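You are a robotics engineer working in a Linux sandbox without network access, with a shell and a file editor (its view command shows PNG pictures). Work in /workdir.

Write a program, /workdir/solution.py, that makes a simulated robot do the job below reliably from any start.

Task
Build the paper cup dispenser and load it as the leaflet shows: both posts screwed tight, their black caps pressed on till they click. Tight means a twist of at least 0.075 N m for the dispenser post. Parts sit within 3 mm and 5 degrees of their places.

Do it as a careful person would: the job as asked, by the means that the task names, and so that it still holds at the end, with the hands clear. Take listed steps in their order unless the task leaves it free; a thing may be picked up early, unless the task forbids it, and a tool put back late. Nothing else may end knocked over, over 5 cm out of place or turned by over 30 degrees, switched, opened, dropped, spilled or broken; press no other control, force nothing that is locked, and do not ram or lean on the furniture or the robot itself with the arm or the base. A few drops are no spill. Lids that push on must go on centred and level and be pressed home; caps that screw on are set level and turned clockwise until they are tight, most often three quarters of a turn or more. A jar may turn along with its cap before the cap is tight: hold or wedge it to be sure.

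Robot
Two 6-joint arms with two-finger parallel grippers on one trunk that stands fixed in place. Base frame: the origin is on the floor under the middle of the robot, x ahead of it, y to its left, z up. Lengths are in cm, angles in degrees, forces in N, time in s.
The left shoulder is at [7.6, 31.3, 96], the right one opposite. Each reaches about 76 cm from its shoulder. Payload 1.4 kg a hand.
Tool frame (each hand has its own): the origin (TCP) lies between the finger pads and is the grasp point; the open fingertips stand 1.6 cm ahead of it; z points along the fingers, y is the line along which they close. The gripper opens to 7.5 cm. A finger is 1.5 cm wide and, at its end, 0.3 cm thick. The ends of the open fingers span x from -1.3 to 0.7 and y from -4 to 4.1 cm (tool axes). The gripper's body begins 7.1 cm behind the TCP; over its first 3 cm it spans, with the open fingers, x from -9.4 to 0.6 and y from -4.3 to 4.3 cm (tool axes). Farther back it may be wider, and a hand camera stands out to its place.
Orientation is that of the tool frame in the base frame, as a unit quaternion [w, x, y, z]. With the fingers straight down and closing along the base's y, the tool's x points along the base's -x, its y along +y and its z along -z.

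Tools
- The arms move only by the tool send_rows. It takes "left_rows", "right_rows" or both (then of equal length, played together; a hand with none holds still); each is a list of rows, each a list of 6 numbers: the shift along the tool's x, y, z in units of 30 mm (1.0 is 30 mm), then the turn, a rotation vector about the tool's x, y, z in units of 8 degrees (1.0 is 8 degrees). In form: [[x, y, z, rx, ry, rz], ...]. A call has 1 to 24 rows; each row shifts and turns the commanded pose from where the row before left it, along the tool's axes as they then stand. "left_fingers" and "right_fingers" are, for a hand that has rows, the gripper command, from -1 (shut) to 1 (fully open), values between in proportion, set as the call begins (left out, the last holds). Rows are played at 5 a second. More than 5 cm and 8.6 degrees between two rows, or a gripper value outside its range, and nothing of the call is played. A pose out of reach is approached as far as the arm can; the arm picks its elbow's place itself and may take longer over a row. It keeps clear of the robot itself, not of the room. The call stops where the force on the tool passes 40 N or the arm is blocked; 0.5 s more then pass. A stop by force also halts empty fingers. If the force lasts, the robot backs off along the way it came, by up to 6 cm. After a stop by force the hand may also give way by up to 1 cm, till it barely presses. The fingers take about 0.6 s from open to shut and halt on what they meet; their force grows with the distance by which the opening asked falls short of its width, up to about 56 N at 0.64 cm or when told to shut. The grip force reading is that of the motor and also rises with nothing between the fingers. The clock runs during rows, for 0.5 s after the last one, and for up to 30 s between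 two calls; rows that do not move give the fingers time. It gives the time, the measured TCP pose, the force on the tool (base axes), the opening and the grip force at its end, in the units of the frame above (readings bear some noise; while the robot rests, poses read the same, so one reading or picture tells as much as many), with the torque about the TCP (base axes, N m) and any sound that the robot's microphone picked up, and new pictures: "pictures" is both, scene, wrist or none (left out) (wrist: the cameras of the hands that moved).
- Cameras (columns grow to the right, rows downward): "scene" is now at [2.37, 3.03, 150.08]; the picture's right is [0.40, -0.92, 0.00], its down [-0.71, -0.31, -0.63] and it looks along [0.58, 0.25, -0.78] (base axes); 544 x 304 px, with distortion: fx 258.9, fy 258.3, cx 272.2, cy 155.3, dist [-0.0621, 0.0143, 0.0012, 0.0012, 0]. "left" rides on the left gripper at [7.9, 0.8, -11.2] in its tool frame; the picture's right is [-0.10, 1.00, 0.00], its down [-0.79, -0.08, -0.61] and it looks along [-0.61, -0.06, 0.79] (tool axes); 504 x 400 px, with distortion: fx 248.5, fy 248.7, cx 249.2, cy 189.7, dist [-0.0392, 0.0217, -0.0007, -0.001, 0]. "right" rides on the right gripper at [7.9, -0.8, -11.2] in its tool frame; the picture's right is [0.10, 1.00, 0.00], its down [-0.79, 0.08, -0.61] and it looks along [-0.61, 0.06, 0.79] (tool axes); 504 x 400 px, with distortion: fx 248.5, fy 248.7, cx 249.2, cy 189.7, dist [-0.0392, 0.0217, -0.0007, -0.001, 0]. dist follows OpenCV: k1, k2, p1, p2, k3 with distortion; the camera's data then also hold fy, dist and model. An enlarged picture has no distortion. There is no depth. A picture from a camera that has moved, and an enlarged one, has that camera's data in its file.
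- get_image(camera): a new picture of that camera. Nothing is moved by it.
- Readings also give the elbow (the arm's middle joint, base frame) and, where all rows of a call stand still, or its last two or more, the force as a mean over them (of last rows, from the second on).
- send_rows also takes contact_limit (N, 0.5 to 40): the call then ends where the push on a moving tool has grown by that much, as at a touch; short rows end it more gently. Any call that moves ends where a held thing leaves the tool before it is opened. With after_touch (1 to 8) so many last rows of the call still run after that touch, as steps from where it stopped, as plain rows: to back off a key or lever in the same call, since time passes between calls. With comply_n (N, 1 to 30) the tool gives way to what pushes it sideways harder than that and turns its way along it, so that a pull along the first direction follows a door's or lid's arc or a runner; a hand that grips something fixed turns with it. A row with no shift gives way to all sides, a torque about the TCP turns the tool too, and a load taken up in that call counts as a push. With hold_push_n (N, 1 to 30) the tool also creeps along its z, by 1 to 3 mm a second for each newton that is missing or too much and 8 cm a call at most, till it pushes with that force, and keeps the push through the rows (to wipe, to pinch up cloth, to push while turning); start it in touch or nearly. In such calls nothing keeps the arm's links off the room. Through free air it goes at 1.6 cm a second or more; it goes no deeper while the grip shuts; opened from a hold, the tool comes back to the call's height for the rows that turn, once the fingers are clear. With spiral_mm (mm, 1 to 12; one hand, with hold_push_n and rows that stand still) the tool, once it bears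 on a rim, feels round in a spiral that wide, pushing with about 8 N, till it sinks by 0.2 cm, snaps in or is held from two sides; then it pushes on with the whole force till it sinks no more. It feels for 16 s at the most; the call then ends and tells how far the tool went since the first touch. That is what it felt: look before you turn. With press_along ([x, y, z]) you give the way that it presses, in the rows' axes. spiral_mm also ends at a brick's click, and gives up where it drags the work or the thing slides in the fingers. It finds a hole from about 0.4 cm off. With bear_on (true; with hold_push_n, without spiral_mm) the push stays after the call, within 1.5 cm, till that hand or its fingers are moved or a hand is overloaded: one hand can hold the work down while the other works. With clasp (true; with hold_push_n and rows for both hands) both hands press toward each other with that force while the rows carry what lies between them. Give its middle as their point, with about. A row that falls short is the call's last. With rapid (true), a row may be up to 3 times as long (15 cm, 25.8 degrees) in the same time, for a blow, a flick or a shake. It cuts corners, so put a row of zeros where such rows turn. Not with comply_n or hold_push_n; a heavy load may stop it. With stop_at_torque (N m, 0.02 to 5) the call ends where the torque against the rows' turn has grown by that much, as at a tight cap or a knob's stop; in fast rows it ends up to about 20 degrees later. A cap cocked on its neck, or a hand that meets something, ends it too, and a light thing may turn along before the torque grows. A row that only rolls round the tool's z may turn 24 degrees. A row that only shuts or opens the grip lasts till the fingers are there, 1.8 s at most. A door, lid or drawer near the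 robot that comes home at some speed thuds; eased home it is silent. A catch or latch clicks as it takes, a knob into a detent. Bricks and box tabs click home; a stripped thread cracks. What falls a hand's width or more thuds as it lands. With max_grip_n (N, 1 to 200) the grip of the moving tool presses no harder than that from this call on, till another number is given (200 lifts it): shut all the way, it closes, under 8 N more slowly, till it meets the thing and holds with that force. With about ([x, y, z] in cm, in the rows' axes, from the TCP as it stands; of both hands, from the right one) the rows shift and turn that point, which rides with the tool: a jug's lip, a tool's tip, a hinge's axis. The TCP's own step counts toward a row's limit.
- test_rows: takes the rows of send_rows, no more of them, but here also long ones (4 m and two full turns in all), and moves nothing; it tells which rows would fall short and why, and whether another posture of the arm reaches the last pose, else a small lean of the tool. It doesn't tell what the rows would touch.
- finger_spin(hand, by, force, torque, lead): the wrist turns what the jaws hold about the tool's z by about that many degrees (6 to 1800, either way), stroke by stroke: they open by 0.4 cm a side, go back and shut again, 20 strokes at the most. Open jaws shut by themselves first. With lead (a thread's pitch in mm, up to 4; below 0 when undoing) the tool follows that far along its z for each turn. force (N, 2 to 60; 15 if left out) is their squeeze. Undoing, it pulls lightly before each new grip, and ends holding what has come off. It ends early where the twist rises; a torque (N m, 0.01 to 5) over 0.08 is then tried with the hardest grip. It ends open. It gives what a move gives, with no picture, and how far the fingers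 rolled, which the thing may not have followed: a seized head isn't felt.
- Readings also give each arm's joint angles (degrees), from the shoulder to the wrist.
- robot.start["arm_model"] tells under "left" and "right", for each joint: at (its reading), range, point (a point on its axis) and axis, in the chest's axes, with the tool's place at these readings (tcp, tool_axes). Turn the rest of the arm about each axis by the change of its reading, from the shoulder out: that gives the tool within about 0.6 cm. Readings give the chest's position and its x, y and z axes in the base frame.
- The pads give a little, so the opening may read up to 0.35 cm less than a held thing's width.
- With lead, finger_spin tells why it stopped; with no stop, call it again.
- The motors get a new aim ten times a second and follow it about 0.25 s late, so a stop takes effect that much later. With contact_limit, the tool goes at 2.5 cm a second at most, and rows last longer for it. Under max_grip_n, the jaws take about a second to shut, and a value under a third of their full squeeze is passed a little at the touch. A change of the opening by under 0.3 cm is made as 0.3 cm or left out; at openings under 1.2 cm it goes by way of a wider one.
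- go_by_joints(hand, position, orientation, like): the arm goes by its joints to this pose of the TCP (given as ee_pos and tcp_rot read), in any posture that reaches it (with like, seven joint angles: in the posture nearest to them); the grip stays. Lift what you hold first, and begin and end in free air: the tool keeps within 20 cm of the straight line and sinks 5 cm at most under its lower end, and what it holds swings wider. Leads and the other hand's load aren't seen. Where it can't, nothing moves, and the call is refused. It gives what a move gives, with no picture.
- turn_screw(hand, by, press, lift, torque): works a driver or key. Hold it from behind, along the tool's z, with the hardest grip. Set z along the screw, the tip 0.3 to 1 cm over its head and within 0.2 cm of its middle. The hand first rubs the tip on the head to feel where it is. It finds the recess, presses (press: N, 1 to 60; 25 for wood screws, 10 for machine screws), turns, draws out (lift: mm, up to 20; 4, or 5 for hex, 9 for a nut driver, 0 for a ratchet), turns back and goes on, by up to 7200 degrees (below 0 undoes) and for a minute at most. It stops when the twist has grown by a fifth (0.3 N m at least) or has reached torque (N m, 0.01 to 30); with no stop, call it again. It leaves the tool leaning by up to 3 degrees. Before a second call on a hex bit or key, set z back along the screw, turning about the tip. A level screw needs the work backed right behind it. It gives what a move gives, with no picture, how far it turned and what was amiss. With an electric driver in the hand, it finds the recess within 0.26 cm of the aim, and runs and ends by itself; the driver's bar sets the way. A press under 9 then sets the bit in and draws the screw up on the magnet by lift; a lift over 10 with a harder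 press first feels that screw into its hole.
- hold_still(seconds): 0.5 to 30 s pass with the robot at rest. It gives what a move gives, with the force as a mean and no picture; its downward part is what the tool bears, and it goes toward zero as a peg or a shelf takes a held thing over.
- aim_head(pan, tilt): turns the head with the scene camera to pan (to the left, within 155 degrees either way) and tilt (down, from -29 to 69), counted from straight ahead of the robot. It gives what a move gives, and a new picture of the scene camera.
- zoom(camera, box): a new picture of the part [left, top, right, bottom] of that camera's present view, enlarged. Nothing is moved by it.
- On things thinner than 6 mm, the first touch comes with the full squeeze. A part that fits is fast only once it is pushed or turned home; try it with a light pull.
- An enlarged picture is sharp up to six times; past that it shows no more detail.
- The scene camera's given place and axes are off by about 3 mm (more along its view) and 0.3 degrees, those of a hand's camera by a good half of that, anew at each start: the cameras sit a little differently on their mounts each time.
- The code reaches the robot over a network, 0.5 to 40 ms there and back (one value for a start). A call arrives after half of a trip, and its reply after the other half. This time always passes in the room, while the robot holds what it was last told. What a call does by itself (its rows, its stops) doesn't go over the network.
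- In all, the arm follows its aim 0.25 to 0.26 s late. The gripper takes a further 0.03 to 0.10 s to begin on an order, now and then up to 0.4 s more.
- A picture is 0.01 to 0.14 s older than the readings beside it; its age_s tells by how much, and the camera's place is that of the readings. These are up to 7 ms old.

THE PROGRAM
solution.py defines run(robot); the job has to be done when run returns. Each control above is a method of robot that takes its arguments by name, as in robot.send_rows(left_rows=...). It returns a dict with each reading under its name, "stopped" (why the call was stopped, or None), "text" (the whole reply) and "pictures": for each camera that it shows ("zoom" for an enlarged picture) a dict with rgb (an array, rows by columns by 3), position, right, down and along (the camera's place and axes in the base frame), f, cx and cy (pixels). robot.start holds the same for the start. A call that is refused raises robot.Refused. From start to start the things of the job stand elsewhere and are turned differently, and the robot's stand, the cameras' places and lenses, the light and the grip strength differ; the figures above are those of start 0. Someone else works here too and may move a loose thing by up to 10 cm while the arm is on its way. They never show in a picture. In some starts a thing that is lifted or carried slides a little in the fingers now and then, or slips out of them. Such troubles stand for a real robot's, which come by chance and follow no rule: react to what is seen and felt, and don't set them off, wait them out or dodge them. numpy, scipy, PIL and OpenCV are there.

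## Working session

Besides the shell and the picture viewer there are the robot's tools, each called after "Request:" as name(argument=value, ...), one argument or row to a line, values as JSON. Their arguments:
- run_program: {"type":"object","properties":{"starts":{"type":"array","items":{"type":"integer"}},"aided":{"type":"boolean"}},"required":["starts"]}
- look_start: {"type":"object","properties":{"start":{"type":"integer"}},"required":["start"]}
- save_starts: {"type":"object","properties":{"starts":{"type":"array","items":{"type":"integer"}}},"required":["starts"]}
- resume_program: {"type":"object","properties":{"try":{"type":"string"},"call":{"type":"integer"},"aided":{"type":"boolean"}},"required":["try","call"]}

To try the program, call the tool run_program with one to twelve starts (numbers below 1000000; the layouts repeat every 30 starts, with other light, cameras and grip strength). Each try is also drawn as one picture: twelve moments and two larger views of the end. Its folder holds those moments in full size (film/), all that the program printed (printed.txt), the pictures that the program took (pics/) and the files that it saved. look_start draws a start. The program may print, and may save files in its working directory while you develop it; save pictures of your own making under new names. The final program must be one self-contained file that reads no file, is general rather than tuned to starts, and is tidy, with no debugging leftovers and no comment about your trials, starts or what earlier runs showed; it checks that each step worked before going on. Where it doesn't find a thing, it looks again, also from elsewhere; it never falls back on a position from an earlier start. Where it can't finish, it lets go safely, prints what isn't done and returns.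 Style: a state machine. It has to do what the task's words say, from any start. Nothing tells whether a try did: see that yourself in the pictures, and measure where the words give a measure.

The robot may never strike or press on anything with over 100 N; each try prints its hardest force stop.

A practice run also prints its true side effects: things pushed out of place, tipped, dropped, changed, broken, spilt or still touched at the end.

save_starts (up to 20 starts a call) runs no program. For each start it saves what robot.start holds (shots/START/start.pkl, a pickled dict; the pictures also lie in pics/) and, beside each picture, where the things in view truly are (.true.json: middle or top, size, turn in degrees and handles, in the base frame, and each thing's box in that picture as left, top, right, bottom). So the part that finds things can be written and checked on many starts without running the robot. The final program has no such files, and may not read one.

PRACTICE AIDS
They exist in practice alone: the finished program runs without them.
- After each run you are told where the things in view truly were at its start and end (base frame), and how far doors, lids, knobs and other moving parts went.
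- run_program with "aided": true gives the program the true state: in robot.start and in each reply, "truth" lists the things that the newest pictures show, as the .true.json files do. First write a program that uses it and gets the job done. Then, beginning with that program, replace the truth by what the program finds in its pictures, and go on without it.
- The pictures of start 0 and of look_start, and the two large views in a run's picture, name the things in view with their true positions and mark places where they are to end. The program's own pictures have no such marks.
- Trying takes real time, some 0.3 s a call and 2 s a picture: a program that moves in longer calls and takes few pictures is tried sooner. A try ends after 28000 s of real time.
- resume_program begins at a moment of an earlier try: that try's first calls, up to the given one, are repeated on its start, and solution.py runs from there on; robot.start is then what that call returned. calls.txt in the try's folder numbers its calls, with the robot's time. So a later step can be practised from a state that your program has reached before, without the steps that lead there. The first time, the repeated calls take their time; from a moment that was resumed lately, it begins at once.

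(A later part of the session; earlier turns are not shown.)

```bash
cd /workdir; ls; wc -l src/*.py; ls dev; ls -d runs/* 2>/dev/null | tail -5; ls | head -50
```

```text
dev
m.png
m0.png
m1.png
m2.png
o1.txt
o2.txt
pics
refs0.pkl
refs1.pkl
runs
shots
solution.py
src
start0
t.py
t2.py
t3.py
t4.py
t5.py
t6.py
t7.py
t8.py
t9.py
    15 src/00_head.py
   104 src/10_geometry.py
   227 src/20_shapes.py
   157 src/25_parts.py
   236 src/30_fit.py
   233 src/35_scan.py
   122 src/40_kinematics.py
   350 src/45_arm.py
   269 src/50_planner.py
   191 src/60_bench.py
   527 src/70_job.py
  2431 total
__pycache__
base.py
build.py
cal13.pkl
core.py
devjob.py
driver.py
droptest.py
ed.py
exp.py
lab.py
layouts.pkl
old_dims.py
plantest.py
posts.py
rec.py
replay.py
rp.py
same.py
set_cups.pkl
set_tube.pkl
skills.py
sum.py
sups.py
t.sh
t10.py
t11.py
t12.py
t13.py
t14.py
t15.py
t16.py
tr.py
tubeset.py
v1.py
view.py
wrist.py
wrists.pkl
zs.py
runs/031_start308
runs/031_start311
runs/031_start313
runs/031_start320
runs/031_start327
dev
m.png
m0.png
m1.png
m2.png
o1.txt
o2.txt
pics
refs0.pkl
refs1.pkl
runs
shots
solution.py
src
start0
t.py
t2.py
t3.py
t4.py
t5.py
t6.py
t7.py
t8.py
t9.py
```

```bash
cd /workdir; cat src/70_job.py
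```

```text
# ---------------------------------------------------------------- the job

Step = collections.namedtuple('Step', 'kind side text')
STEPS = [Step(POST, 1, 'left post screwed tight'), Step(POST, -1, 'right post screwed tight'),
         Step(BLUE_PLATE, 0, 'blue plate put on'), Step(COLLAR, 0, 'collar put in'), Step(TUBE, 0, 'tube put in'),
         Step(WHITE_PLATE, 0, 'white plate put on'),
         Step(CAP, 1, 'left cap pressed on'), Step(CAP, -1, 'right cap pressed on'),
         Step(CUPS, 0, 'cups loaded'), Step(LID, 0, 'lid pressed home')]
TIGHT = 0.11  # N m
STROKE = 120
THREAD = 1440  # degrees from the start of a post's thread to its end
HOVER = 1.8  # height over the first rim at which a part is brought in
AWKWARD = 4.0  # the cost of a plan from which on one by way of the table is sought
TRIES = 4  # to get a part past a rim, before it is brought in anew
PATIENCE = 8  # setbacks in one step

# Poses of the left hand, as place, bearing and tilt; the right one mirrors them.
LOOKOUTS = [((28, 45, 101), -33, 36), ((26, 36, 103), -10, 8), ((36, 50, 103), -65, 25), ((36, 30, 106), 5, 30)]
CALIBRATION = [((32, 30, 96), 0, 10), ((34, 20, 92), -60, 20), ((40, 32, 95), 10, 30)]


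def mirrored(arm, place, bearing, tilt):
    sign = np.sign(ARM_BASE[arm.side][1])
    return tool_pose(np.multiply(place, (1, sign, 1)), bearing * sign, tilt)


class Job:
    """The state machine. Each state is a method that returns the next one."""

    def __init__(self, robot):
        self.link = Link(robot)
        self.bench = Bench(self.link)
        self.arms, self.belief, self.foot = self.link.arms, self.link.belief, self.bench.foot
        self.planner = Planner(self.arms, self.bench)
        self.fitted = []
        self.step, self.part, self.plan, self.rim, self.cameras = STEPS[0], None, None, None, None
        self.on_foot = False
        self.setbacks = self.misses = self.turned = self.yaw = 0

    # ------------------------------------------------------------ helpers

    @property
    def due(self):
        return STEPS[len(self.fitted)]

    @property
    def fitting(self):
        return self.step.kind.fitting

    @property
    def arm(self):
        return self.plan.arm

    @property
    def helper(self):
        return next(arm for arm in self.arms.values() if arm is not self.arm)

    def look(self, *views, expected=()):
        """Takes pictures, each given as a camera and the points to enlarge, and corrects all poses by them."""
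        return self.bench.correct(self.bench.pictures(*views), expected)

    def travel(self, arm, goal):
        route = self.planner.route(arm, goal, arm.opening, arm.load)
        if route is None:
            raise Setback('no free way for the %s arm' % arm.side)
        ensure(arm.follow(*route))
        if arm.fell_short:
            raise Setback('the %s arm did not get there' % arm.side)

    def watch(self, arm, points, across=None):
        """Takes an arm to where its camera sees some points, and tells whether it could."""
        for lookout in self.planner.lookouts(arm, points, across)[:2]:
            route = self.planner.route(arm, lookout, arm.opening)
            if route:
                ensure(arm.follow(*route))
                return True
        return False

    def park(self, arm, lookout=LOOKOUTS[0]):
        goal = mirrored(arm, *lookout)
        if gap(arm.pose, goal)[0] > 3:
            self.travel(arm, goal)
        if arm.held is None and arm.opening < FULL_OPENING - 0.3:
            arm.open(FULL_OPENING)

    def seat(self, height):
        """The pose in the foot's frame of the present part when it is over its place, at some height."""
        return pose((self.step.side * POST_SPAN, 0, height), turn_z(self.yaw))

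    def over(self, height):
        """The pose of the hand at which the part in it is over its place, at some height."""
        return self.foot.pose @ self.seat(height) @ inverse(self.part.local)

    def offset(self):
        """Where the part is: sideways from its place, and up from the foot."""
        return apply(inverse(self.foot.pose), self.part.position) - self.seat(0)[:3, 3]

    def depth(self):
        """The least height down to which the hand can go with the part."""
        heights = np.arange(self.fitting.released, self.fitting.seat - 0.3, -0.2)
        q = joints_for(self.arm.side, np.array([self.over(height) for height in heights]))
        room = self.planner.room(self.arm, q, release_opening(self.plan.grasp), skip=[self.part])
        free = (joint_room(q) > 3) & (room > 0.3)
        return heights[max(np.argmin(np.r_[free, False]) - 1, 0)]

    def holds(self):
        return max(self.plan.grasp.width - 0.6, 0.02) < self.arm.opening < self.plan.grasp.width + 0.4

    def check_hold(self):
        if not self.holds():
            raise Setback('the %s is not in the fingers' % self.part.name)

    def check_slide(self, *cameras):
        before = self.part.local
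        if not self.bench.find_in_hand(self.arm, *cameras) or differ(before, self.part.local, 1.2, 8):
            raise Setback('the %s has slid in the fingers' % self.part.name)

    def adopt(self, plan):
        self.plan, self.part, self.yaw = plan, plan.part, azimuth((inverse(self.foot.pose) @ plan.place)[:3, 0])

    def goal(self):
        """The pose at which the hand may let go of the present part, and how far it has to come down to it."""
        place = self.foot.pose @ pose((self.step.side * POST_SPAN, 0, self.fitting.released))
        return place, self.fitting.rims[0].height + HOVER - self.fitting.released

    def built_by_then(self):
        """Stand-ins for the parts that are yet to be fitted before the present one."""
        steps = STEPS[len(self.fitted):STEPS.index(self.step)]
        return [Body(kind.name, pose((side * POST_SPAN, 0, kind.fitting.seat)), kind.shape, self.foot)
                for kind, side, _ in steps]

    def spares(self):
        """The parts that would do for the present step: one that is on the foot already, else those on the table."""
        parts = [part for part in self.bench.of(self.step.kind) if part.located and part not in self.fitted]
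        parts.sort(key=lambda part: -self.step.side * part.position[1])
        return [part for part in parts if part.parent is self.foot] or parts

    def relay(self, part, first_leg):
        return self.planner.relay(part, *self.goal(), first_leg, self.built_by_then())

    # ------------------------------------------------------------ states: finding and planning

    def start(self):
        for arm in self.arms.values():
            arm.line(mirrored(arm, *LOOKOUTS[0]), step=4.5)
        self.search()
        return self.calibrate

    def search(self):
        """Looks for what is missing, from one pair of lookouts after another."""
        for lookout in LOOKOUTS:
            if self.bench.missing:
                for arm in self.arms.values():
                    self.park(arm, lookout)
                self.bench.survey()
        for arm in self.arms.values():
            self.park(arm)

    def calibrate(self):
        for arm in self.arms.values():
            for lookout in CALIBRATION:
                route = self.planner.route(arm, mirrored(arm, *lookout), arm.opening)
                if route and route[1].min() > 1.5:
                    ensure(arm.follow(*route))
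                    self.look((arm.side,))
            self.park(arm)
        return self.review

    def review(self):
        """Clears the view and makes sure that all things are where they are thought to be."""
        for arm in self.arms.values():
            self.park(arm)
        if len(self.fitted) == len(STEPS):
            return None
        self.bench.check()
        if not all(part.located for part in self.bench.parts if part.kind is not LEAFLET):
            self.bench.survey()
        self.search()
        if not self.foot.located:
            raise Setback('the foot is not to be seen')
        return self.redirect if self.part and self.arm.held else self.look_ahead

    def look_ahead(self):
        """Moves a part out from where the growing dispenser would keep the hands from it."""
        for self.step in STEPS[len(self.fitted) + 1:]:
            for part in self.spares():
                with self.planner.imagining(self.built_by_then()):
                    cut_off = norm(part.middle - self.foot.position) < 20 and not self.planner.can_pick(part)
                if cut_off and self.setbacks < 3:
                    self.bench.examine(part)
                    plan = part.located and self.relay(part, functools.partial(self.planner.transfer, part))
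                    if plan:
                        self.adopt(plan)
                        return self.pick
        return self.choose

    def choose(self):
        """Finds the part for the step that is due and a way to take it to its place, if need be by way of the table."""
        self.step = self.due
        for part in self.spares():
            if part.parent is None:
                self.bench.examine(part)
        if not self.spares():
            raise Setback('the %s is not to be seen' % self.step.kind.name)
        plans = [self.planner.transfer(part, *self.goal()) for part in self.spares()]
        plan = next((plan for plan in plans if plan and plan.cost < AWKWARD), None)
        if plan is None:
            relays = [self.relay(part, functools.partial(self.planner.transfer, part)) for part in self.spares()]
            plan = cheapest(plans + relays)
        if plan is None:
            raise Setback('no way to take the %s to its place' % self.step.kind.name)
        self.adopt(plan)
        return self.pick

    def redirect(self):
        """Plans anew for the part in hand, as it now sits in the fingers."""
        width = self.plan.grasp.width
        plan = self.planner.delivery(self.arm, width, *self.goal()) if self.step is self.due else None
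        if plan is None or self.misses >= 2 * TRIES:
            plan = self.relay(self.part, functools.partial(self.planner.deposit, self.arm, width)) or plan
        if plan is None:
            raise Setback('no way to put the %s down' % self.part.name)
        self.adopt(plan)
        return self.carry if plan.direct else self.set_down

    # ------------------------------------------------------------ states: taking and carrying

    def pick(self):
        arm, part, grasp = self.arm, self.part, self.plan.grasp

        def tool(back):
            return backed(part.pose @ self.plan.pick @ grasp.tool, back)

        self.planner.regrets.append((arm, joints_for(arm.side, raised(tool(0), 3))))
        arm.open(grasp.opening)
        self.travel(arm, tool(APPROACH))
        self.belief.loosen(part, (0.1, 0.1, 0.1, 0.5, 0.5, 0))
        self.look((arm.side,), (arm.side, part.corners()), expected=[part])
        ensure(arm.line(tool(1.8), step=1.5))
        self.look((arm.side, part.corners()), expected=[part])
        ensure(arm.line(tool(0), step=1))
        arm.settle(tool(0), slack=vec(0.08, 0.08, 0.12, 1.2, 1.2, 1.2), tries=5)
        if norm(arm.miss(tool(0))) > 0.7:
            raise Setback('the hand does not get to the %s' % part.name)
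        arm.grip(part.kind.grip)
        self.check_hold()
        self.on_foot = part.parent is self.foot
        part.put(part.pose @ self.plan.pick, arm.hand)
        self.bench.place(part, part.pose, arm.hand, slip_spread(part))
        arm.held = part
        caught = self.on_foot and self.offset()[2] < self.fitting.caught and lean(part.pose) < 5
        if caught and part.kind in (POST, CAP, LID):
            self.adopt(self.plan._replace(place=part.pose))
            return self.screw if part.kind is POST else self.press
        return self.lift

    def lift(self):
        """Lifts the part clear of what it stood on, and again if it has slid back down in the fingers."""
        clear = self.part.bottom + (self.fitting.rims[0].height + HOVER - self.offset()[2] if self.on_foot else 3)
        for _ in range(3):
            ensure(self.arm.line(raised(self.arm.pose, clear - self.part.bottom), step=1))
            self.check_hold()
            self.bench.find_in_hand(self.arm)
            if self.part.bottom > clear - 1.2:
                break
        self.planner.regrets.pop()
        self.turned = self.misses = 0
        return self.redirect if self.plan.direct else self.set_down

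    def set_down(self):
        """Puts the part on the table, to take it another way."""
        arm, part, place = self.arm, self.part, self.plan.place
        self.travel(arm, raised(place, 2.5) @ inverse(part.local))
        self.check_hold()
        self.bench.find_in_hand(arm)
        self.look((arm.side,))
        ensure(arm.line(raised(place, 1) @ inverse(part.local), step=1))
        slack = vec(0.3, 0.3, 0.3, 1.5, 1.5, 5)
        arm.settle(raised(place, 0.6) @ inverse(part.local), part.local[:3, 3], slack, tries=3)
        arm.feed(raised(place, -0.3) @ inverse(part.local), part.local[:3, 3], push=0.5)
        self.let_go()
        self.bench.place(part, part.pose, None, rest_spread(part))
        arm.line(backed(arm.pose), step=1.2)
        self.setbacks += 1
        return self.review if self.setbacks <= PATIENCE else self.give_up

    def carry(self):
        arm, part, helper = self.arm, self.part, self.helper
        self.rim = self.fitting.rims[0]
        self.travel(arm, self.over(self.rim.height + HOVER))
        self.check_hold()
        self.check_slide()
        self.look((arm.side,), ('scene', self.foot.corners((0, 20))), expected=[self.foot])
        self.cameras = [arm.side, 'scene']
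        self.look_close()
        lowest = self.over(self.depth())
        spaces = [arm.space_at(tool) for tool in (blend(arm.pose, lowest, 0.5), lowest, backed(lowest))]
        with self.planner.imagining(spaces):
            if self.watch(helper, self.zone(), part.position - arm.camera.position):
                self.look((helper.side,))
                self.cameras = [arm.side, helper.side]
                self.check_slide(helper.side)
        return self.align

    # ------------------------------------------------------------ states: fitting

    def zone(self):
        return self.part.corners((self.rim.level - 2.5, min(self.part.kind.height, self.rim.level + 3)))

    def look_close(self):
        """Sees how the part stands to the present rim."""
        self.check_hold()
        if self.look(*[(camera, self.zone()) for camera in self.cameras]).match(self.part)[0] < SEEN:
            self.check_slide(*self.cameras[1:])

    @property
    def tip(self):
        """The point of the part, in the tool's axes, that meets the present rim."""
        return apply(self.part.local, (0, 0, self.rim.level))

    @property
    def slack(self):
        """How closely the part has to be placed and turned."""
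        return vec(self.rim.slack, self.rim.slack, 0.25, 0.9, 0.9, 5.4 if self.part.kind.round else 9 * self.rim.slack)

    def lower(self, height, slack=None, wiggles=(0.8, 1.3, 1.8)):
        """Lowers the part to a height, wiggling it where it is held up, and tells whether it got there."""
        for force in wiggles:
            there = self.arm.feed(self.over(height), self.tip, slack)
            if there or self.arm.fell_short:
                return there
            self.arm.wiggle(self.tip, force, 0 if self.part.kind.round else 2 * force)
            self.check_hold()
        return self.arm.feed(self.over(height), self.tip, slack)

    def align(self):
        """Brings the part just over the present rim."""
        if self.rim is self.fitting.rims[0]:
            ensure(self.arm.line(self.over(self.rim.height + 1), step=1))
        else:
            self.lower(self.rim.height + 0.8, 2.5 * self.slack, wiggles=())
        for _ in range(3):
            self.bench.expect_slip(self.part, 0.3)
            self.look_close()
            before = self.offset()
            self.arm.settle(self.over(self.rim.height + 0.35), self.tip, self.slack, tries=6)
            if norm(self.offset() - before) < 0.11 + self.rim.slack:
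                break
        return self.insert

    def insert(self):
        """Takes the part past the present rim."""
        part, rims = self.part, self.fitting.rims
        past = self.fitting.caught if self.rim is rims[-1] else self.rim.height - 0.5
        if self.lower(max(self.rim.height - 0.6, past - 0.1), self.slack):
            self.lower(past - 0.1)
        self.bench.expect_slip(part)
        self.look_close()
        straight = lean(part.pose) < 6 and norm(self.offset()[:2]) < 0.25 + 4 * self.rim.slack
        if straight and self.offset()[2] < past + 0.1:
            self.misses = 0
            if self.rim is not rims[-1]:
                self.rim = rims[rims.index(self.rim) + 1]
                return self.align
            return self.screw if part.kind is POST else self.slide
        self.misses += 1
        if self.misses % TRIES == 0 or self.arm.fell_short:
            raise Setback('the %s does not go in' % part.name)
        ensure(self.arm.line(raised(self.arm.pose, self.rim.height + 1.2 - self.offset()[2]), step=1))
        self.bench.find_in_hand(self.arm)
        return self.align

    def slide(self):
        """Takes the part as far down to its seat as the hand can go."""
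        depth = self.depth()
        self.lower(max(depth, self.fitting.seat + 0.4))
        self.lower(depth, wiggles=())
        return self.press if self.part.kind in (CAP, LID) else self.release

    def press(self):
        """Presses the lid home, or a cap until it clicks."""
        for force in (10, 15, 20, 24) if self.part.kind is CAP else (15,):
            if not self.clicked():
                self.arm.press(self.tip, force)
        return self.release

    def clicked(self):
        return self.part.kind is CAP and ('snap' in self.link.sounds or 'click' in self.link.sounds)

    def screw(self):
        """Turns the post until the full twist has ended two strokes at the thread's end, or six in a row."""
        arm, post = self.arm, self.part
        self.park(self.helper)
        tools, at, first, last = self.planner.strokes(arm, post, self.over(1.5), STROKE)
        self.mount(1.5)

        def sweep(start, end, rise, **options):
            picks = np.linspace(start, end, 2 + abs(start - end) // 2).round().astype(int)[1:]
            return arm.run([arm.hand.joints(raised(tools[k], rise)) for k in picks], **options)

        stops_in_a_row = stops_at_end = 0
        for stroke in range(60):
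            if stroke:
                sweep(at, first, 0.1, opening=2.8, wait=2)
                arm.settle(tools[first], slack=vec(0.25, 0.25, 0.6, 2, 2, 2), tries=2)
                at = first
            grip = post.kind.grip * max(1, self.turned / (THREAD + 240))  # harder where the fingers slip
            reply = sweep(at, last, -0.3, free=False, opening=0, wait=4, max_grip_n=grip, stop_at_torque=TIGHT)
            self.check_hold()
            before, at = at, int(np.argmin([gap(tool, arm.pose)[1] for tool in tools]))
            self.turned += gap(tools[before], tools[at])[1]
            stopped = 'torque' in (reply['stopped'] or '')
            stops_in_a_row = (stops_in_a_row + 1) * stopped
            stops_at_end += stopped and self.turned > THREAD + 50
            if stops_at_end == 2 or stops_in_a_row == 6:
                return self.release
            if self.turned > THREAD + 1200:
                break
        self.turned = 0
        raise Setback('the post does not get tight')

    def mount(self, height):
        """Takes the part to be at its place on the foot, at some height."""
        spread = np.diag((0.04, 0.04, 0.04, 0.3, 0.3, 0 if self.part.kind.round else 0.4))
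        self.bench.place(self.part, self.foot.pose @ self.seat(height), self.foot, spread)
        self.arm.held = None

    def let_go(self):
        self.arm.open(release_opening(self.plan.grasp))
        self.arm.held = None

    def release(self):
        self.let_go()
        self.mount(self.fitting.seat)
        self.arm.line(backed(self.arm.pose), step=1.2)
        return self.inspect

    def sits_right(self):
        part = self.part
        self.belief.loosen(self.foot, (0.05, 0.05, 0, 0, 0, 0.4))
        if not self.bench.find_on_foot(part, self.seat(self.fitting.seat), CAMERAS):
            return False
        tilt = angle_between(part.pose[:3, 2], self.foot.pose[:3, 2])
        return self.offset()[2] < self.fitting.seat + 0.4 and norm(self.offset()[:2]) < 0.35 and tilt < 4

    def inspect(self):
        """Sees whether the part sits as it should. In doubt, it looks from elsewhere."""
        part, zone = self.part, self.part.corners()
        right = self.sits_right()
        for arm in (self.arm, self.helper):
            if not right and self.watch(arm, zone):
                right = self.sits_right()
        if not right:
            raise Setback('the %s does not sit right' % part.name)
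        if part.kind is CAP and not self.clicked():
            raise Setback('the cap has not clicked')
        self.mount(self.fitting.seat)
        self.fitted.append(part)
        self.part, self.link.sounds, self.planner.regrets = None, '', []
        self.setbacks = self.misses = self.turned = self.planner.unrest = 0
        return self.review

    # ------------------------------------------------------------ states: setbacks

    def after(self, trouble):
        """The state that follows a setback."""
        print('Setback: %s.' % trouble)
        self.setbacks += 1
        self.planner.unrest += 0.4
        return self.recover if self.setbacks <= PATIENCE else self.give_up if self.setbacks <= PATIENCE + 2 else None

    def recover(self):
        """Gets the hands out of the way, with the part if it is still held."""
        if self.part:
            arm, part = self.arm, self.part
            at_place = norm(self.offset()[:2]) < 2 and self.offset()[2] < self.fitting.rims[0].height + HOVER + 1
            if arm.held and self.holds():
                if at_place:
                    self.park(self.helper)
                    arm.line(raised(arm.pose, self.fitting.rims[0].height + HOVER - self.offset()[2]), step=1)
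                self.bench.find_in_hand(arm)
            else:
                dropped = arm.held is not None
                if dropped:
                    part.put(part.pose)
                    part.located, arm.held = False, None
                if arm.opening < release_opening(self.plan.grasp) - 0.3:
                    self.let_go()
                if part.parent is not None and not part.located:
                    part.put(part.pose)
                if dropped and at_place:
                    self.park(arm)
                    if not self.bench.find_on_foot(part, self.seat(self.fitting.seat), CAMERAS):
                        part.put(part.pose)
        return self.review

    def give_up(self):
        """Puts down what is held and draws the hands back."""
        if self.part and self.arm.held and self.holds():
            planner, part = self.planner, self.part
            places = [place for tilt in part.kind.tilts
                      for place in itertools.islice(planner.stopovers(part, tilt), 100)]
            plans = (planner.deposit(self.arm, self.plan.grasp.width, place, 2.5) for place in places)
            plan = next(filter(None, plans), None)
            if plan:
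                self.plan = plan
                self.set_down()
        for arm in self.arms.values():
            self.park(arm)
        return None


def ensure(reply):
    if reply['stopped']:
        raise Setback('a move was ' + reply['stopped'].split(';')[0])


def run(robot):
    job = Job(robot)
    state = job.start
    while state:
        try:
            state = state()
        except (Setback, robot.Refused, ValueError, IndexError) as trouble:
            state = job.after(trouble)
    undone = [step.text for step in STEPS[len(job.fitted):]]
    print('Not done: %s.' % ', '.join(undone) if undone else 'The dispenser is built and loaded.')
```

```bash
cd /workdir; cat src/50_planner.py; cat src/25_parts.py
```

```text
# ---------------------------------------------------------------- planning

Transfer = collections.namedtuple('Transfer', 'cost part arm grasp pick place direct', defaults=(True,))
APPROACH = 4.5  # the straight way of the fingers to a part and from it
LEEWAY = 0.3  # how much of a plan's margins may be used up by the way in which a part comes to sit in the fingers
DETOUR = 1.5  # the cost of setting a part down on the way
TRUNK = [Body('trunk', pose(), [box((0, 17), (-20, 20), (0, 97))])]  # with the margin that the robot keeps from it
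TRUNK += [Body('shoulder', pose(base), [Lathe([(0, -20), (11, -20), (11, 2), (0, 2)])]) for base in ARM_BASE.values()]


def backed(tool, distance=APPROACH):
    return tool @ pose((0, 0, -distance))


def upright_path(tool, heights):
    """Poses straight above some tool poses, stacked along a new first axis."""
    out = np.repeat(tool[None], len(heights), 0)
    out[..., 2, 3] += np.reshape(heights, (-1,) + (1,) * (tool.ndim - 2))
    return out


def posture_cost(q):
    """Grows toward the joints' limits and a stretched elbow, and a little with a twisted wrist."""
    limits = (np.maximum(14 - joint_room(q), 0) / 9) ** 2 + (np.maximum(50 - q[..., 2], 0) / 18) ** 2
    return limits + (q[..., 4] / 70) ** 2 + (q[..., 5] / 130) ** 2


def crowding_cost(room):
    return np.where(room < 0.1, np.inf, 1.5 * np.maximum(1 - room / 0.8, 0) ** 2)


class Planner:
    """Finds grasps and ways that keep the arms clear of everything known."""

    def __init__(self, arms, bench):
        self.arms, self.bench, self.imagined = arms, bench, []
        self.random, self.unrest = np.random.default_rng(0), 0.0
        self.regrets = []  # the arms and postures of picks that have failed

    def whim(self, count=None):
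        """Random costs, which grow with the unrest, so that a plan that has failed isn't made over and over."""
        return self.unrest * self.random.uniform(0, 1, count)

    @contextlib.contextmanager
    def imagining(self, bodies):
        """Plans as if some more bodies were there."""
        self.imagined = bodies
        try:
            yield
        finally:
            self.imagined = []

    def room(self, arm, q, opening, load=None, skip=()):
        """The least distance from the arm and the points of its load to anything else, at each of some postures."""
        if len(q) > 150:
            return np.concatenate([self.room(arm, q[k:k + 150], opening, load, skip) for k in range(0, len(q), 150)])
        balls = arm.balls(q, opening, load).reshape(-1, 4)
        points, radii = np.ascontiguousarray(balls[:, :3].T), balls[:, 3]
        least = np.minimum(points[2] - TABLE - radii, 3.0)
        bodies = [t for t in self.bench.things if t not in skip and t.parent is not arm.hand]
        for body in bodies + TRUNK + self.imagined + [other.space for other in self.arms.values() if other is not arm]:
            corners = body.corners()
            near = np.flatnonzero(points[2] - radii < corners[:, 2].max() + 3)
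            for axis in (1, 0):
                span = corners[:, axis]
                near = near[np.abs(points[axis, near] - span.mean()) - radii[near] < np.ptp(span) / 2 + 3]
            if len(near):
                least[near] = np.minimum(least[near], body.distance(balls[near, :3]) - radii[near])
        return least.reshape(len(q), -1).min(1)

    def path_cost(self, arm, paths, opening, skip=(), leeway=0.0):
        """The cost of each of some short paths, given as tool poses stacked by step and then by path."""
        q = joints_for(arm.side, paths)
        cost = np.where(joint_room(q).min(0) > 4 - 8 * leeway, posture_cost(q).max(0), np.inf)
        room = np.full(len(cost), 3.0)
        for step in q:
            alive = np.flatnonzero(np.isfinite(cost) & (room >= 0.1))
            if len(alive):
                room[alive] = np.minimum(room[alive], self.room(arm, step[alive], opening, skip=skip) + leeway)
        return cost + crowding_cost(room)

    def pick_costs(self, arm, tools, opening):
        """The cost of reaching in to each tool pose and of lifting the part from there."""
        cost = self.path_cost(arm, np.stack([backed(tools, back) for back in (0, 2, APPROACH)]), opening)
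        lifted = joints_for(arm.side, upright_path(tools, [3])[0])
        for _, q in filter(lambda regret: regret[0] is arm, self.regrets):
            cost += 1.5 * (norm((lifted - q) * LEVER, axis=1) < 12)
        return np.where(joint_room(lifted) > 4, cost, np.inf)

    def place_costs(self, arm, part, tools, grasp, drop, leeway=0.0):
        """The cost of lowering the part by drop to each tool pose, of letting go and of drawing back."""
        down = upright_path(tools, np.linspace(0, drop, 2 + int(drop / 3)))
        cost = self.path_cost(arm, down, grasp.width, [part], leeway)
        alive = np.isfinite(cost)
        if alive.any():
            away = np.stack([backed(tools[alive], back) for back in (0, 2, APPROACH)])
            cost[alive] = np.maximum(cost[alive], self.path_cost(arm, away, release_opening(grasp), [part], leeway))
        return cost

    def can_pick(self, part):
        starts = np.array([part.pose @ side @ turned for side in part.kind.sides for turned in part.kind.turns])
        return any(self.pick_costs(arm, starts @ grasp.tool, grasp.opening).min() < 3
                   for grasp in sorted(part.kind.grasps, key=lambda grasp: grasp.cost) for arm in self.arms.values())

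    def transfer(self, part, target, drop):
        """The best way to take a part and lower it by drop to a pose, or None."""
        kind, options, best = part.kind, [], None
        starts = np.array([part.pose @ side @ turned for side in kind.sides for turned in kind.turns])
        ends = target @ np.array(kind.turns)
        for arm, grasp in itertools.product(self.arms.values(), kind.grasps):
            floors = [reach_costs(arm, places @ grasp.tool, rise) for places, rise in ((starts, 3), (ends, drop))]
            grasp = grasp._replace(cost=grasp.cost + self.whim())
            options.append((grasp.cost + floors[0].min() + floors[1].min(), arm, grasp, floors))
        for floor, arm, grasp, (to_pick, to_place) in sorted(options, key=lambda option: option[0]):
            if floor >= (best.cost if best else np.inf):
                break
            picks, places = starts[np.isfinite(to_pick)], ends[np.isfinite(to_place)]
            pick_costs = self.pick_costs(arm, picks @ grasp.tool, grasp.opening)
            if floor - to_pick.min() + pick_costs.min() >= (best.cost if best else np.inf):
                continue
            place_costs = self.place_costs(arm, part, places @ grasp.tool, grasp, drop)
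            cost = grasp.cost + pick_costs.min() + place_costs.min()
            if cost < (best.cost if best else np.inf):
                pick = inverse(part.pose) @ picks[pick_costs.argmin()]
                best = Transfer(cost, part, arm, grasp, pick, places[place_costs.argmin()])
        return best

    def delivery(self, arm, width, target, drop):
        """The best way to lower the part that an arm holds by drop to a pose, or None."""
        part = arm.held
        grasp = Grasp(inverse(part.local), width, None, 0)
        places = target @ np.array(part.kind.turns)
        costs = self.place_costs(arm, part, places @ grasp.tool, grasp, drop, LEEWAY) + self.whim(len(places))
        best = costs.argmin()
        return Transfer(costs[best], part, arm, grasp, None, places[best]) if np.isfinite(costs[best]) else None

    def deposit(self, arm, width, place, drop):
        """The same for a place on the table. Where the fingers reach under the part, it ends as much higher."""
        plans = (self.delivery(arm, width, raised(place, rise), drop - rise) for rise in (0, 0.4, 0.8, 1.3))
        return next(filter(None, plans), None)

    def stopovers(self, part, tilt):
        """Poses at which a part can rest at some tilt, clear of all else, the handiest first."""
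        kind, bench, rest = part.kind, self.bench, part.kind.rest(tilt)
        spots = area_grid((vec(bench.front + 5, -36), vec(62, 37)), 3)
        spots[:, 2] = floor_under(spots, bench.things)
        others = [thing for thing in bench.besides(part)
                  if thing.kind is not BOARD and thing.parent in (None, bench.foot)]
        places = [pose(spot, turn_z(yaw)) @ rest for spot in spots for yaw in kind.yaws(rest, 0.7 * kind.size)]
        places.sort(key=lambda place: norm((place[:2, 3] - (40, 0)) * (1, 0.5)) + self.random.uniform(0, 20))
        for place in places:
            skin = apply(place, kind.skin)
            rim = np.vstack([skin + 1.2 * heading(angle) for angle in range(0, 360, 90)])
            level = np.ptp(floor_under(rim, bench.things)) == 0 and rim[:, 0].min() > bench.front + 1
            elsewhere = norm(place[:2, 3] - part.position[:2]) > 1
            if level and elsewhere and all(thing.distance(skin).min() > 3 for thing in others):
                yield place

    def relay(self, part, target, drop, first_leg, built_by_then):
        """The best first leg of a way to a pose by way of the table, or None."""
        options, start, parent = [], part.pose, part.parent
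        for tilt in {0, 90} & set(part.kind.tilts):
            found = []
            for place in itertools.islice(self.stopovers(part, tilt), 20 if tilt == 0 and part.kind.round else 80):
                first = first_leg(raised(place, 0.05), 2.5)
                if first:
                    part.put(place)
                    with self.imagining(built_by_then):
                        second = self.transfer(part, target, drop)
                    part.put(start, parent)
                    if second:
                        found.append(first._replace(cost=first.cost + second.cost + DETOUR + tilt / 90, direct=False))
                if len(found) == 4:
                    break
            options += found
        return cheapest(options)

    def strokes(self, arm, post, tool, length):
        """Tool poses 4 degrees apart, clockwise round a post; the indices of the given one and of a stroke's ends."""
        axis = pose(apply(tool, post.local[:3, 3]))
        tools = np.array([axis @ pose(rotation=turn_z(angle)) @ inverse(axis) @ tool for angle in range(160, -161, -4)])
        q, given = np.array([arm.hand.joints(tool) for tool in tools]), len(tools) // 2
        free = (joint_room(q) > 5) & (self.room(arm, joints_for(arm.side, tools), 2.8, skip=[post]) > 0.7)
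        free[given] = True
        stretches = ndimage.label(free)[0]
        within = np.flatnonzero(stretches == stretches[given])
        count = min(len(within), length // 4 + 1)
        first = within[np.convolve(posture_cost(q[within]), np.ones(count), 'valid').argmin()]
        return tools, given, first, first + count - 1

    def lookouts(self, arm, points, across=None):
        """Tool poses, best first, from which the arm's camera sees some points, if it can across a direction."""
        middle, tools, sights = points.mean(0), [], []
        gaze = unit(vec(-0.3, 0, 1))
        for bearing, tilt, distance in itertools.product(range(-120, 121, 12), (25, 40, 55), (22, 27, 33, 40)):
            axes = tool_pose((0, 0, 0), bearing, tilt)[:3, :3]
            tools.append(pose(middle - axes @ (gaze * distance + CAMERA_MOUNT[arm.side][:3, 3]), axes))
            parallel = 0 if across is None else (unit(across * (1, 1, 0)) @ heading(bearing)) ** 2
            sights.append(2.5 * parallel + distance / 15 + (55 - tilt) / 50)
        q = joints_for(arm.side, np.array(tools))
        costs = np.where(joint_room(q) > 6, sights + 0.4 * posture_cost(q) + self.whim(len(q)), np.inf)
        order = np.argsort(costs)[:min(np.isfinite(costs).sum(), 100)]
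        order = order[self.room(arm, q[order], FULL_OPENING) > 2] if len(order) else order
        screens = [b for other in self.arms.values() if other is not arm for b in [other.body] + other.fingers]
        for k in order:
            eye = apply(tools[k], CAMERA_MOUNT[arm.side][:3, 3])
            costs[k] += 3 * np.any([body.hides(points, eye, 0) for body in screens], 0).mean()
        return [tools[k] for k in sorted(order, key=costs.__getitem__)]

    def route(self, arm, goal, opening, load=None):
        """Postures that lead from the present one to the goal, each with the room that it has, or None."""
        ends = joints_for(arm.side, np.array([arm.pose, goal]))
        end_room, end_places = self.room(arm, ends, opening, load), forward(arm.side, ends)[:, :3, 3]
        for margin in (1.8, 0.9, 0.4):
            def needed(q):
                away = cdist(forward(arm.side, q)[:, :3, 3], end_places)
                return np.minimum((end_room - 0.25 * np.abs(end_room) - 0.05 + 0.05 * margin * away).min(1), margin)

            nodes = via_postures(arm.side, ends, self.random)
            nodes = np.vstack([ends, nodes[self.room(arm, nodes, opening, load) > needed(nodes)]])
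            lengths, edges = cdist(nodes * LEVER, nodes * LEVER) + 3, {}
            for _ in range(500):
                total, before = dijkstra(lengths, indices=0, return_predecessors=True)
                if not np.isfinite(total[1]):
                    break
                chain = [1]
                while chain[0]:
                    chain.insert(0, before[chain[0]])
                for a, b in zip(chain, chain[1:]):
                    if (a, b) not in edges:
                        q = np.linspace(nodes[a], nodes[b], int(lengths[a, b] / 1.2))[1:]
                        room = self.room(arm, q, opening, load)
                        if (room < needed(q)).any():
                            lengths[a, b] = lengths[b, a] = np.inf
                            break
                        edges[a, b] = np.c_[q, room]
                else:
                    steps = np.vstack([edges[edge] for edge in zip(chain, chain[1:])])
                    return steps[:, :6], steps[:, 6]
        return None


def cheapest(plans):
    return min(filter(None, plans), key=lambda plan: plan.cost, default=None)


def release_opening(grasp):
    return min(grasp.width + 1.2, FULL_OPENING)


def reach_costs(arm, tools, rise):
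    q = joints_for(arm.side, upright_path(tools, [0, rise]))
    return np.where(joint_room(q).min(0) > 4, posture_cost(q).max(0), np.inf)


def via_postures(side, ends, random):
    """Postures to pass through: ways out from both ends, and others high up between them."""
    tools = []
    for tool in forward(side, ends):
        inward = unit((ARM_BASE[side] - tool[:3, 3]) * (1, 1, 0))
        ways = [UP, -tool[:3, 2], unit(UP + inward)] + [turn_z(angle) @ inward for angle in (-50, -25, 0, 25, 50)]
        tools += [shifted(tool, way * length) for way in ways for length in (4, 8, 14, 21)]
    for share in np.linspace(0, 1, 40):
        q = ends[0] + share * (ends[1] - ends[0])
        out = random.uniform(26, 46) * heading(q[0] + random.normal(0, 8))
        place = ARM_BASE[side] * (1, 1, 0) + out + UP * random.uniform(90, 114)
        tools.append(pose(place, forward(side, q)[:3, :3]))
    q = joints_for(side, np.array(tools))
    return q[joint_room(q) > 4]
# ---------------------------------------------------------------- the parts
# Each part has its origin in the middle of its underside as the leaflet has it, and z up.

TABLE = 73.0
POST_SPAN = 5.2
# The points of the tool that take long, short and low things.
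PAD, FINGERTIP, NAIL = vec(0, 0, 0), vec(0.15, 0, 0.9), vec(0.15, 0, 1.2)

Grasp = collections.namedtuple('Grasp', 'tool width opening cost')

# Heights of a part's origin over the foot's on its way down: where it meets each rim that may hold it up, where it
# is past all of them and can't fall off, the highest at which the hand may let go, and where it ends.
Fitting = collections.namedtuple('Fitting', 'rims caught released seat')
Rim = collections.namedtuple('Rim', 'height slack level', defaults=(0.04, 0))  # the level of the part that meets it

# Colours as logarithms of brightness, green over red and blue over green, against the table's: mean and spread.
GREEN = ((-0.5, 0.44, -0.28), (0.5, 0.1, 0.08))
CREAM = ((0.25, -0.017, -0.04), (0.35, 0.02, 0.018))
PAPER = ((0.2, -0.015, -0.015), (0.3, 0.03, 0.03))
WHITE = ((0.25, 0.01, 0.0), (0.2, 0.035, 0.03))
CHALK = ((-0.1, 0.05, 0.02), (0.35, 0.025, 0.035))
BLUE = ((-0.8, 0.42, 0.7), (0.5, 0.15, 0.25))
GREY = ((-0.6, 0.08, 0.03), (0.35, 0.08, 0.07))
BLACK = ((-1.35, 0.05, 0.06), (0.5, 0.09, 0.08))
SHADED_BLACK = ((-2.3, 0.05, 0.04), (0.5, 0.12, 0.12))
STEEL = ((-0.4, 0.1, -0.04), (0.35, 0.12, 0.09))
GLASS = ((-0.2, 0.11, 0.0), (0.35, 0.04, 0.04))
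GLASS_ON_GREEN = ((-0.4, 0.3, -0.13), (0.3, 0.07, 0.05))


def grasps(places, tilts, width, opening, point):
    """Grasps at some places on a part, each given as a position, a bearing and a cost."""
    return [Grasp(tool_pose(place, bearing, tilt) @ pose(-point), width, opening, cost + (tilt / 90) ** 2)
            for place, bearing, cost in places for tilt in tilts]


def round_grasps(costs, width, opening, point=PAD, widest=98):
    """Grasps across a round part, given as costs by height, at all tilts up to the widest."""
    places = [((0, 0, z), 0, cost) for z, cost in costs.items()]
    return grasps(places, np.arange(-widest, widest + 1, 7), width, opening, point)


def wall_grasps(radius, z, angles, width, cost):
    """Pinches of a ring's wall, with one finger inside it."""
    places = [(radius * heading(angle) + z * UP, angle + side, cost) for angle in angles for side in (-90, 90)]
    return grasps(places, np.arange(-14, 57, 7), width, width + 1.8, FINGERTIP)


def plate_grasps(bore):
    """Grasps by an ear or by the ring: deep ones for a plate on its supports, shallow ones for one that lies flat."""
    out = []
    for z, cost in ((0.4, 0), (1.08, 1)):
        out += grasps([((-5, 0, z), 0, cost), ((5.2, 0, z), 0, cost + 0.3)], np.arange(-28, 57, 7), 2.6, 4.6, FINGERTIP)
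        out += wall_grasps((bore + 3.6) / 2, z, (70, 90, 110), 3.6 - bore, cost + 0.8)
    return out


def ring_plate(bore, hole):
    ear, ring = 1.3, 3.6
    neck = math.degrees(math.asin(ear / ring))
    half = np.vstack([circle(POST_SPAN, 0, ear, -90, 90, 17), circle(0, 0, ring, neck, 180 - neck, 33)])
    holes = [circle(0, 0, bore, count=72), circle(POST_SPAN, 0, hole), circle(-POST_SPAN, 0, hole)]
    return [Slab(np.vstack([half, -half]), holes, 0, 0.8)]


def stud(x):
    return Lathe([(0, 1.2), (0.3, 1.2), (0.3, 2.22), (0, 2.3)], at=(x, 0))


class Kind:
    """A kind of thing: its shape and colours, the tilts and heights at which it rests, how it is held and fitted."""

    def __init__(self, name, shape, colours, tilts=(0,), lifts=(0,), count=1, flips=False,
                 holds=(), grip=0, fitting=None):
        self.name, self.shape, self.colours, self.tilts, self.count = name, shape, colours, tilts, count
        self.grasps, self.grip, self.fitting = holds, grip, fitting
        self.round = isinstance(shape[0], Lathe)
        self.height = max(solid.high[2] for solid in shape)
        self.size = norm(shape[0].high - shape[0].low)
        self.step = np.clip(self.size / 30, 0.25, 1.2)  # of the grid on which it is sought
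        self.turns = [pose(rotation=turn_z(angle)) for angle in range(0, 360, 10 if self.round else 180)]
        self.sides = [pose()] + ([self.flip] if flips else [])
        self.skin, self.core = skin_and_core(shape)
        self.rests = [raised(self.rest(tilt), lift) for tilt in tilts for lift in lifts]

    @property
    def flip(self):
        return pose((0, 0, self.height), turn_x(180))

    def rest(self, tilt):
        """The pose at which it rests, at some tilt, with its middle over the origin."""
        tilted = pose(rotation=turn_x(tilt)) @ pose((0, 0, -self.height / 2))
        return raised(tilted, -min(apply(tilted, solid.corners)[:, 2].min() for solid in self.shape))

    def yaws(self, rest, step):
        """Turns about the upright that make a rest look different, so far apart that its ends move by a step."""
        level = abs(rest[2, 2]) > 0.99
        span = 180 if level or (abs(rest[2, 2]) < 0.01 and len(self.sides) > 1) else 360
        count = 1 if level and self.round else int(math.radians(span) * self.size / step)
        return np.linspace(0, span, count, endpoint=False)


LEAFLET = Kind('leaflet', [Slab(rounded_rectangle(42, 30.4, 0.1), [], 0, 0.3)], [PAPER], tilts=(60,))
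BOARD = Kind('board', [Slab(rounded_rectangle(22, 27, 0.2), [], 0, 0.8)], [GREEN], count=2)
FOOT = Kind('foot', [Slab(rounded_rectangle(15.2, 9.6, 2), [], 0, 1.2), stud(POST_SPAN), stud(-POST_SPAN)], [CREAM])
POST = Kind('post',
            [Lathe([(0, 0), (0.9, 0), (0.9, 7.2), (0.6, 7.2), (0.6, 16.4), (0.4, 16.4), (0.4, 18.6), (0, 18.6)])],
            [STEEL, GLASS_ON_GREEN, GREEN], tilts=(0, 90), count=2,
            holds=round_grasps({8.6: 0.1, 10.4: 0, 12.2: 0, 13.7: 0.2, 15.2: 0.4}, 1.2, 3.6)
            + round_grasps({8.6: 2, 12.2: 2}, 1.2, 3.6, NAIL, 140), grip=35,
            fitting=Fitting([Rim(2.3)], 1.9, 1.6, 1.2))
BLUE_PLATE = Kind('blue plate', ring_plate(2.65, 0.65), [BLUE], lifts=(0, 0.8), flips=True,
                  holds=plate_grasps(2.65), grip=60, fitting=Fitting([Rim(19.8, 0.08), Rim(17.6)], 17.0, 13.0, 8.4))
COLLAR = Kind('collar', [Lathe([(2.3, 0), (2.55, 0), (2.55, 0.8), (3.05, 0.8), (3.05, 2.2), (2.8, 2.2), (2.8, 1.2),
                                (2.3, 1.2)])],
              [GREY], tilts=(0, 180),
              holds=round_grasps({1.9: 0}, 6.1, 7.5, FINGERTIP) + wall_grasps(2.9, 2.28, [90], 0.3, 0.5), grip=20,
              fitting=Fitting([Rim(9.2)], 8.8, 8.4, 8.4))
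TUBE = Kind('tube', [Glass([(2.52, 0), (2.75, 0), (2.75, 10), (2.52, 10)])],
            [GLASS, GLASS_ON_GREEN], tilts=(0, 74, 90), flips=True,
            holds=round_grasps({5.5: 0.2, 7.0: 0, 8.2: 0, 9.0: 0.3}, 5.5, 7.5), grip=20,
            fitting=Fitting([Rim(10.6)], 10.1, 9.6, 9.6))
WHITE_PLATE = Kind('white plate', ring_plate(2.82, 0.45), [WHITE], lifts=(0, 0.8), flips=True,
                   holds=plate_grasps(2.82), grip=60, fitting=Fitting([Rim(19.8)], 18.6, 17.6, 17.6))
CAP = Kind('cap', [Lathe([(0.42, 0), (0.85, 0), (0.85, 1.64), (0.5, 2), (0, 2), (0, 1.4), (0.42, 1.4)],
                         edges=(0, 1, 2, 3))],
           [BLACK, SHADED_BLACK], tilts=(0, 90, 180), count=2,
           holds=round_grasps({1.35: 0}, 1.7, 3.7, FINGERTIP) + round_grasps({1.0: 0.5}, 1.7, 3.7, NAIL, 154), grip=60,
           fitting=Fitting([Rim(19.8)], 19.2, 18.55, 18.4))
CUPS = Kind('cups', [Lathe([(0, 0), (1.65, 0), (2.25, 4.3), (2.42, 4.3), (2.42, 11.2), (2.2, 11.2), (1.6, 7), (0, 7)],
                           edges=(1, 3, 4, 5))],
            [CHALK], tilts=(0, 72, 90, 180),
            holds=round_grasps({7.0: 0.6, 8.6: 0.3, 10.0: 0}, 4.84, 7.2)
            + round_grasps({5.6: 1}, 4.84, 7.2, widest=154), grip=12,
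            fitting=Fitting([Rim(19.6, 0.2), Rim(15.3, 0.06, 4.3)], 14.6, 14.0, 5.4))
LID = Kind('lid', [Lathe([(0, 0), (2.48, 0), (2.48, 0.7), (2.75, 0.7), (2.75, 1), (0.68, 1.3), (0.68, 1.8),
                          (0.85, 1.8), (0.85, 2.8), (0, 2.8)],
                         edges=(1, 3, 4, 7, 8))],
           [BLUE], tilts=(0, 136, 180),
           holds=round_grasps({2.4: 0}, 1.7, 3.7, FINGERTIP), grip=60, fitting=Fitting([Rim(19.6)], 19.3, 19.05, 18.9))
KINDS = [LEAFLET, BOARD, FOOT, BLUE_PLATE, LID, WHITE_PLATE, CUPS, COLLAR, CAP, TUBE, POST]  # the plainest to see first


class Part(Body):
    """A thing of some kind. Its parent is None on the table, else the hand or the foot that carries it."""

    def __init__(self, kind, local):
        super().__init__(kind.name, local, kind.shape)
        self.kind, self.located, self.score = kind, False, 0

    @property
    def middle(self):
        return apply(self.pose, (0, 0, self.kind.height / 2))

    @property
    def bottom(self):
        return apply(self.pose, self.shape[0].corners)[:, 2].min()
```

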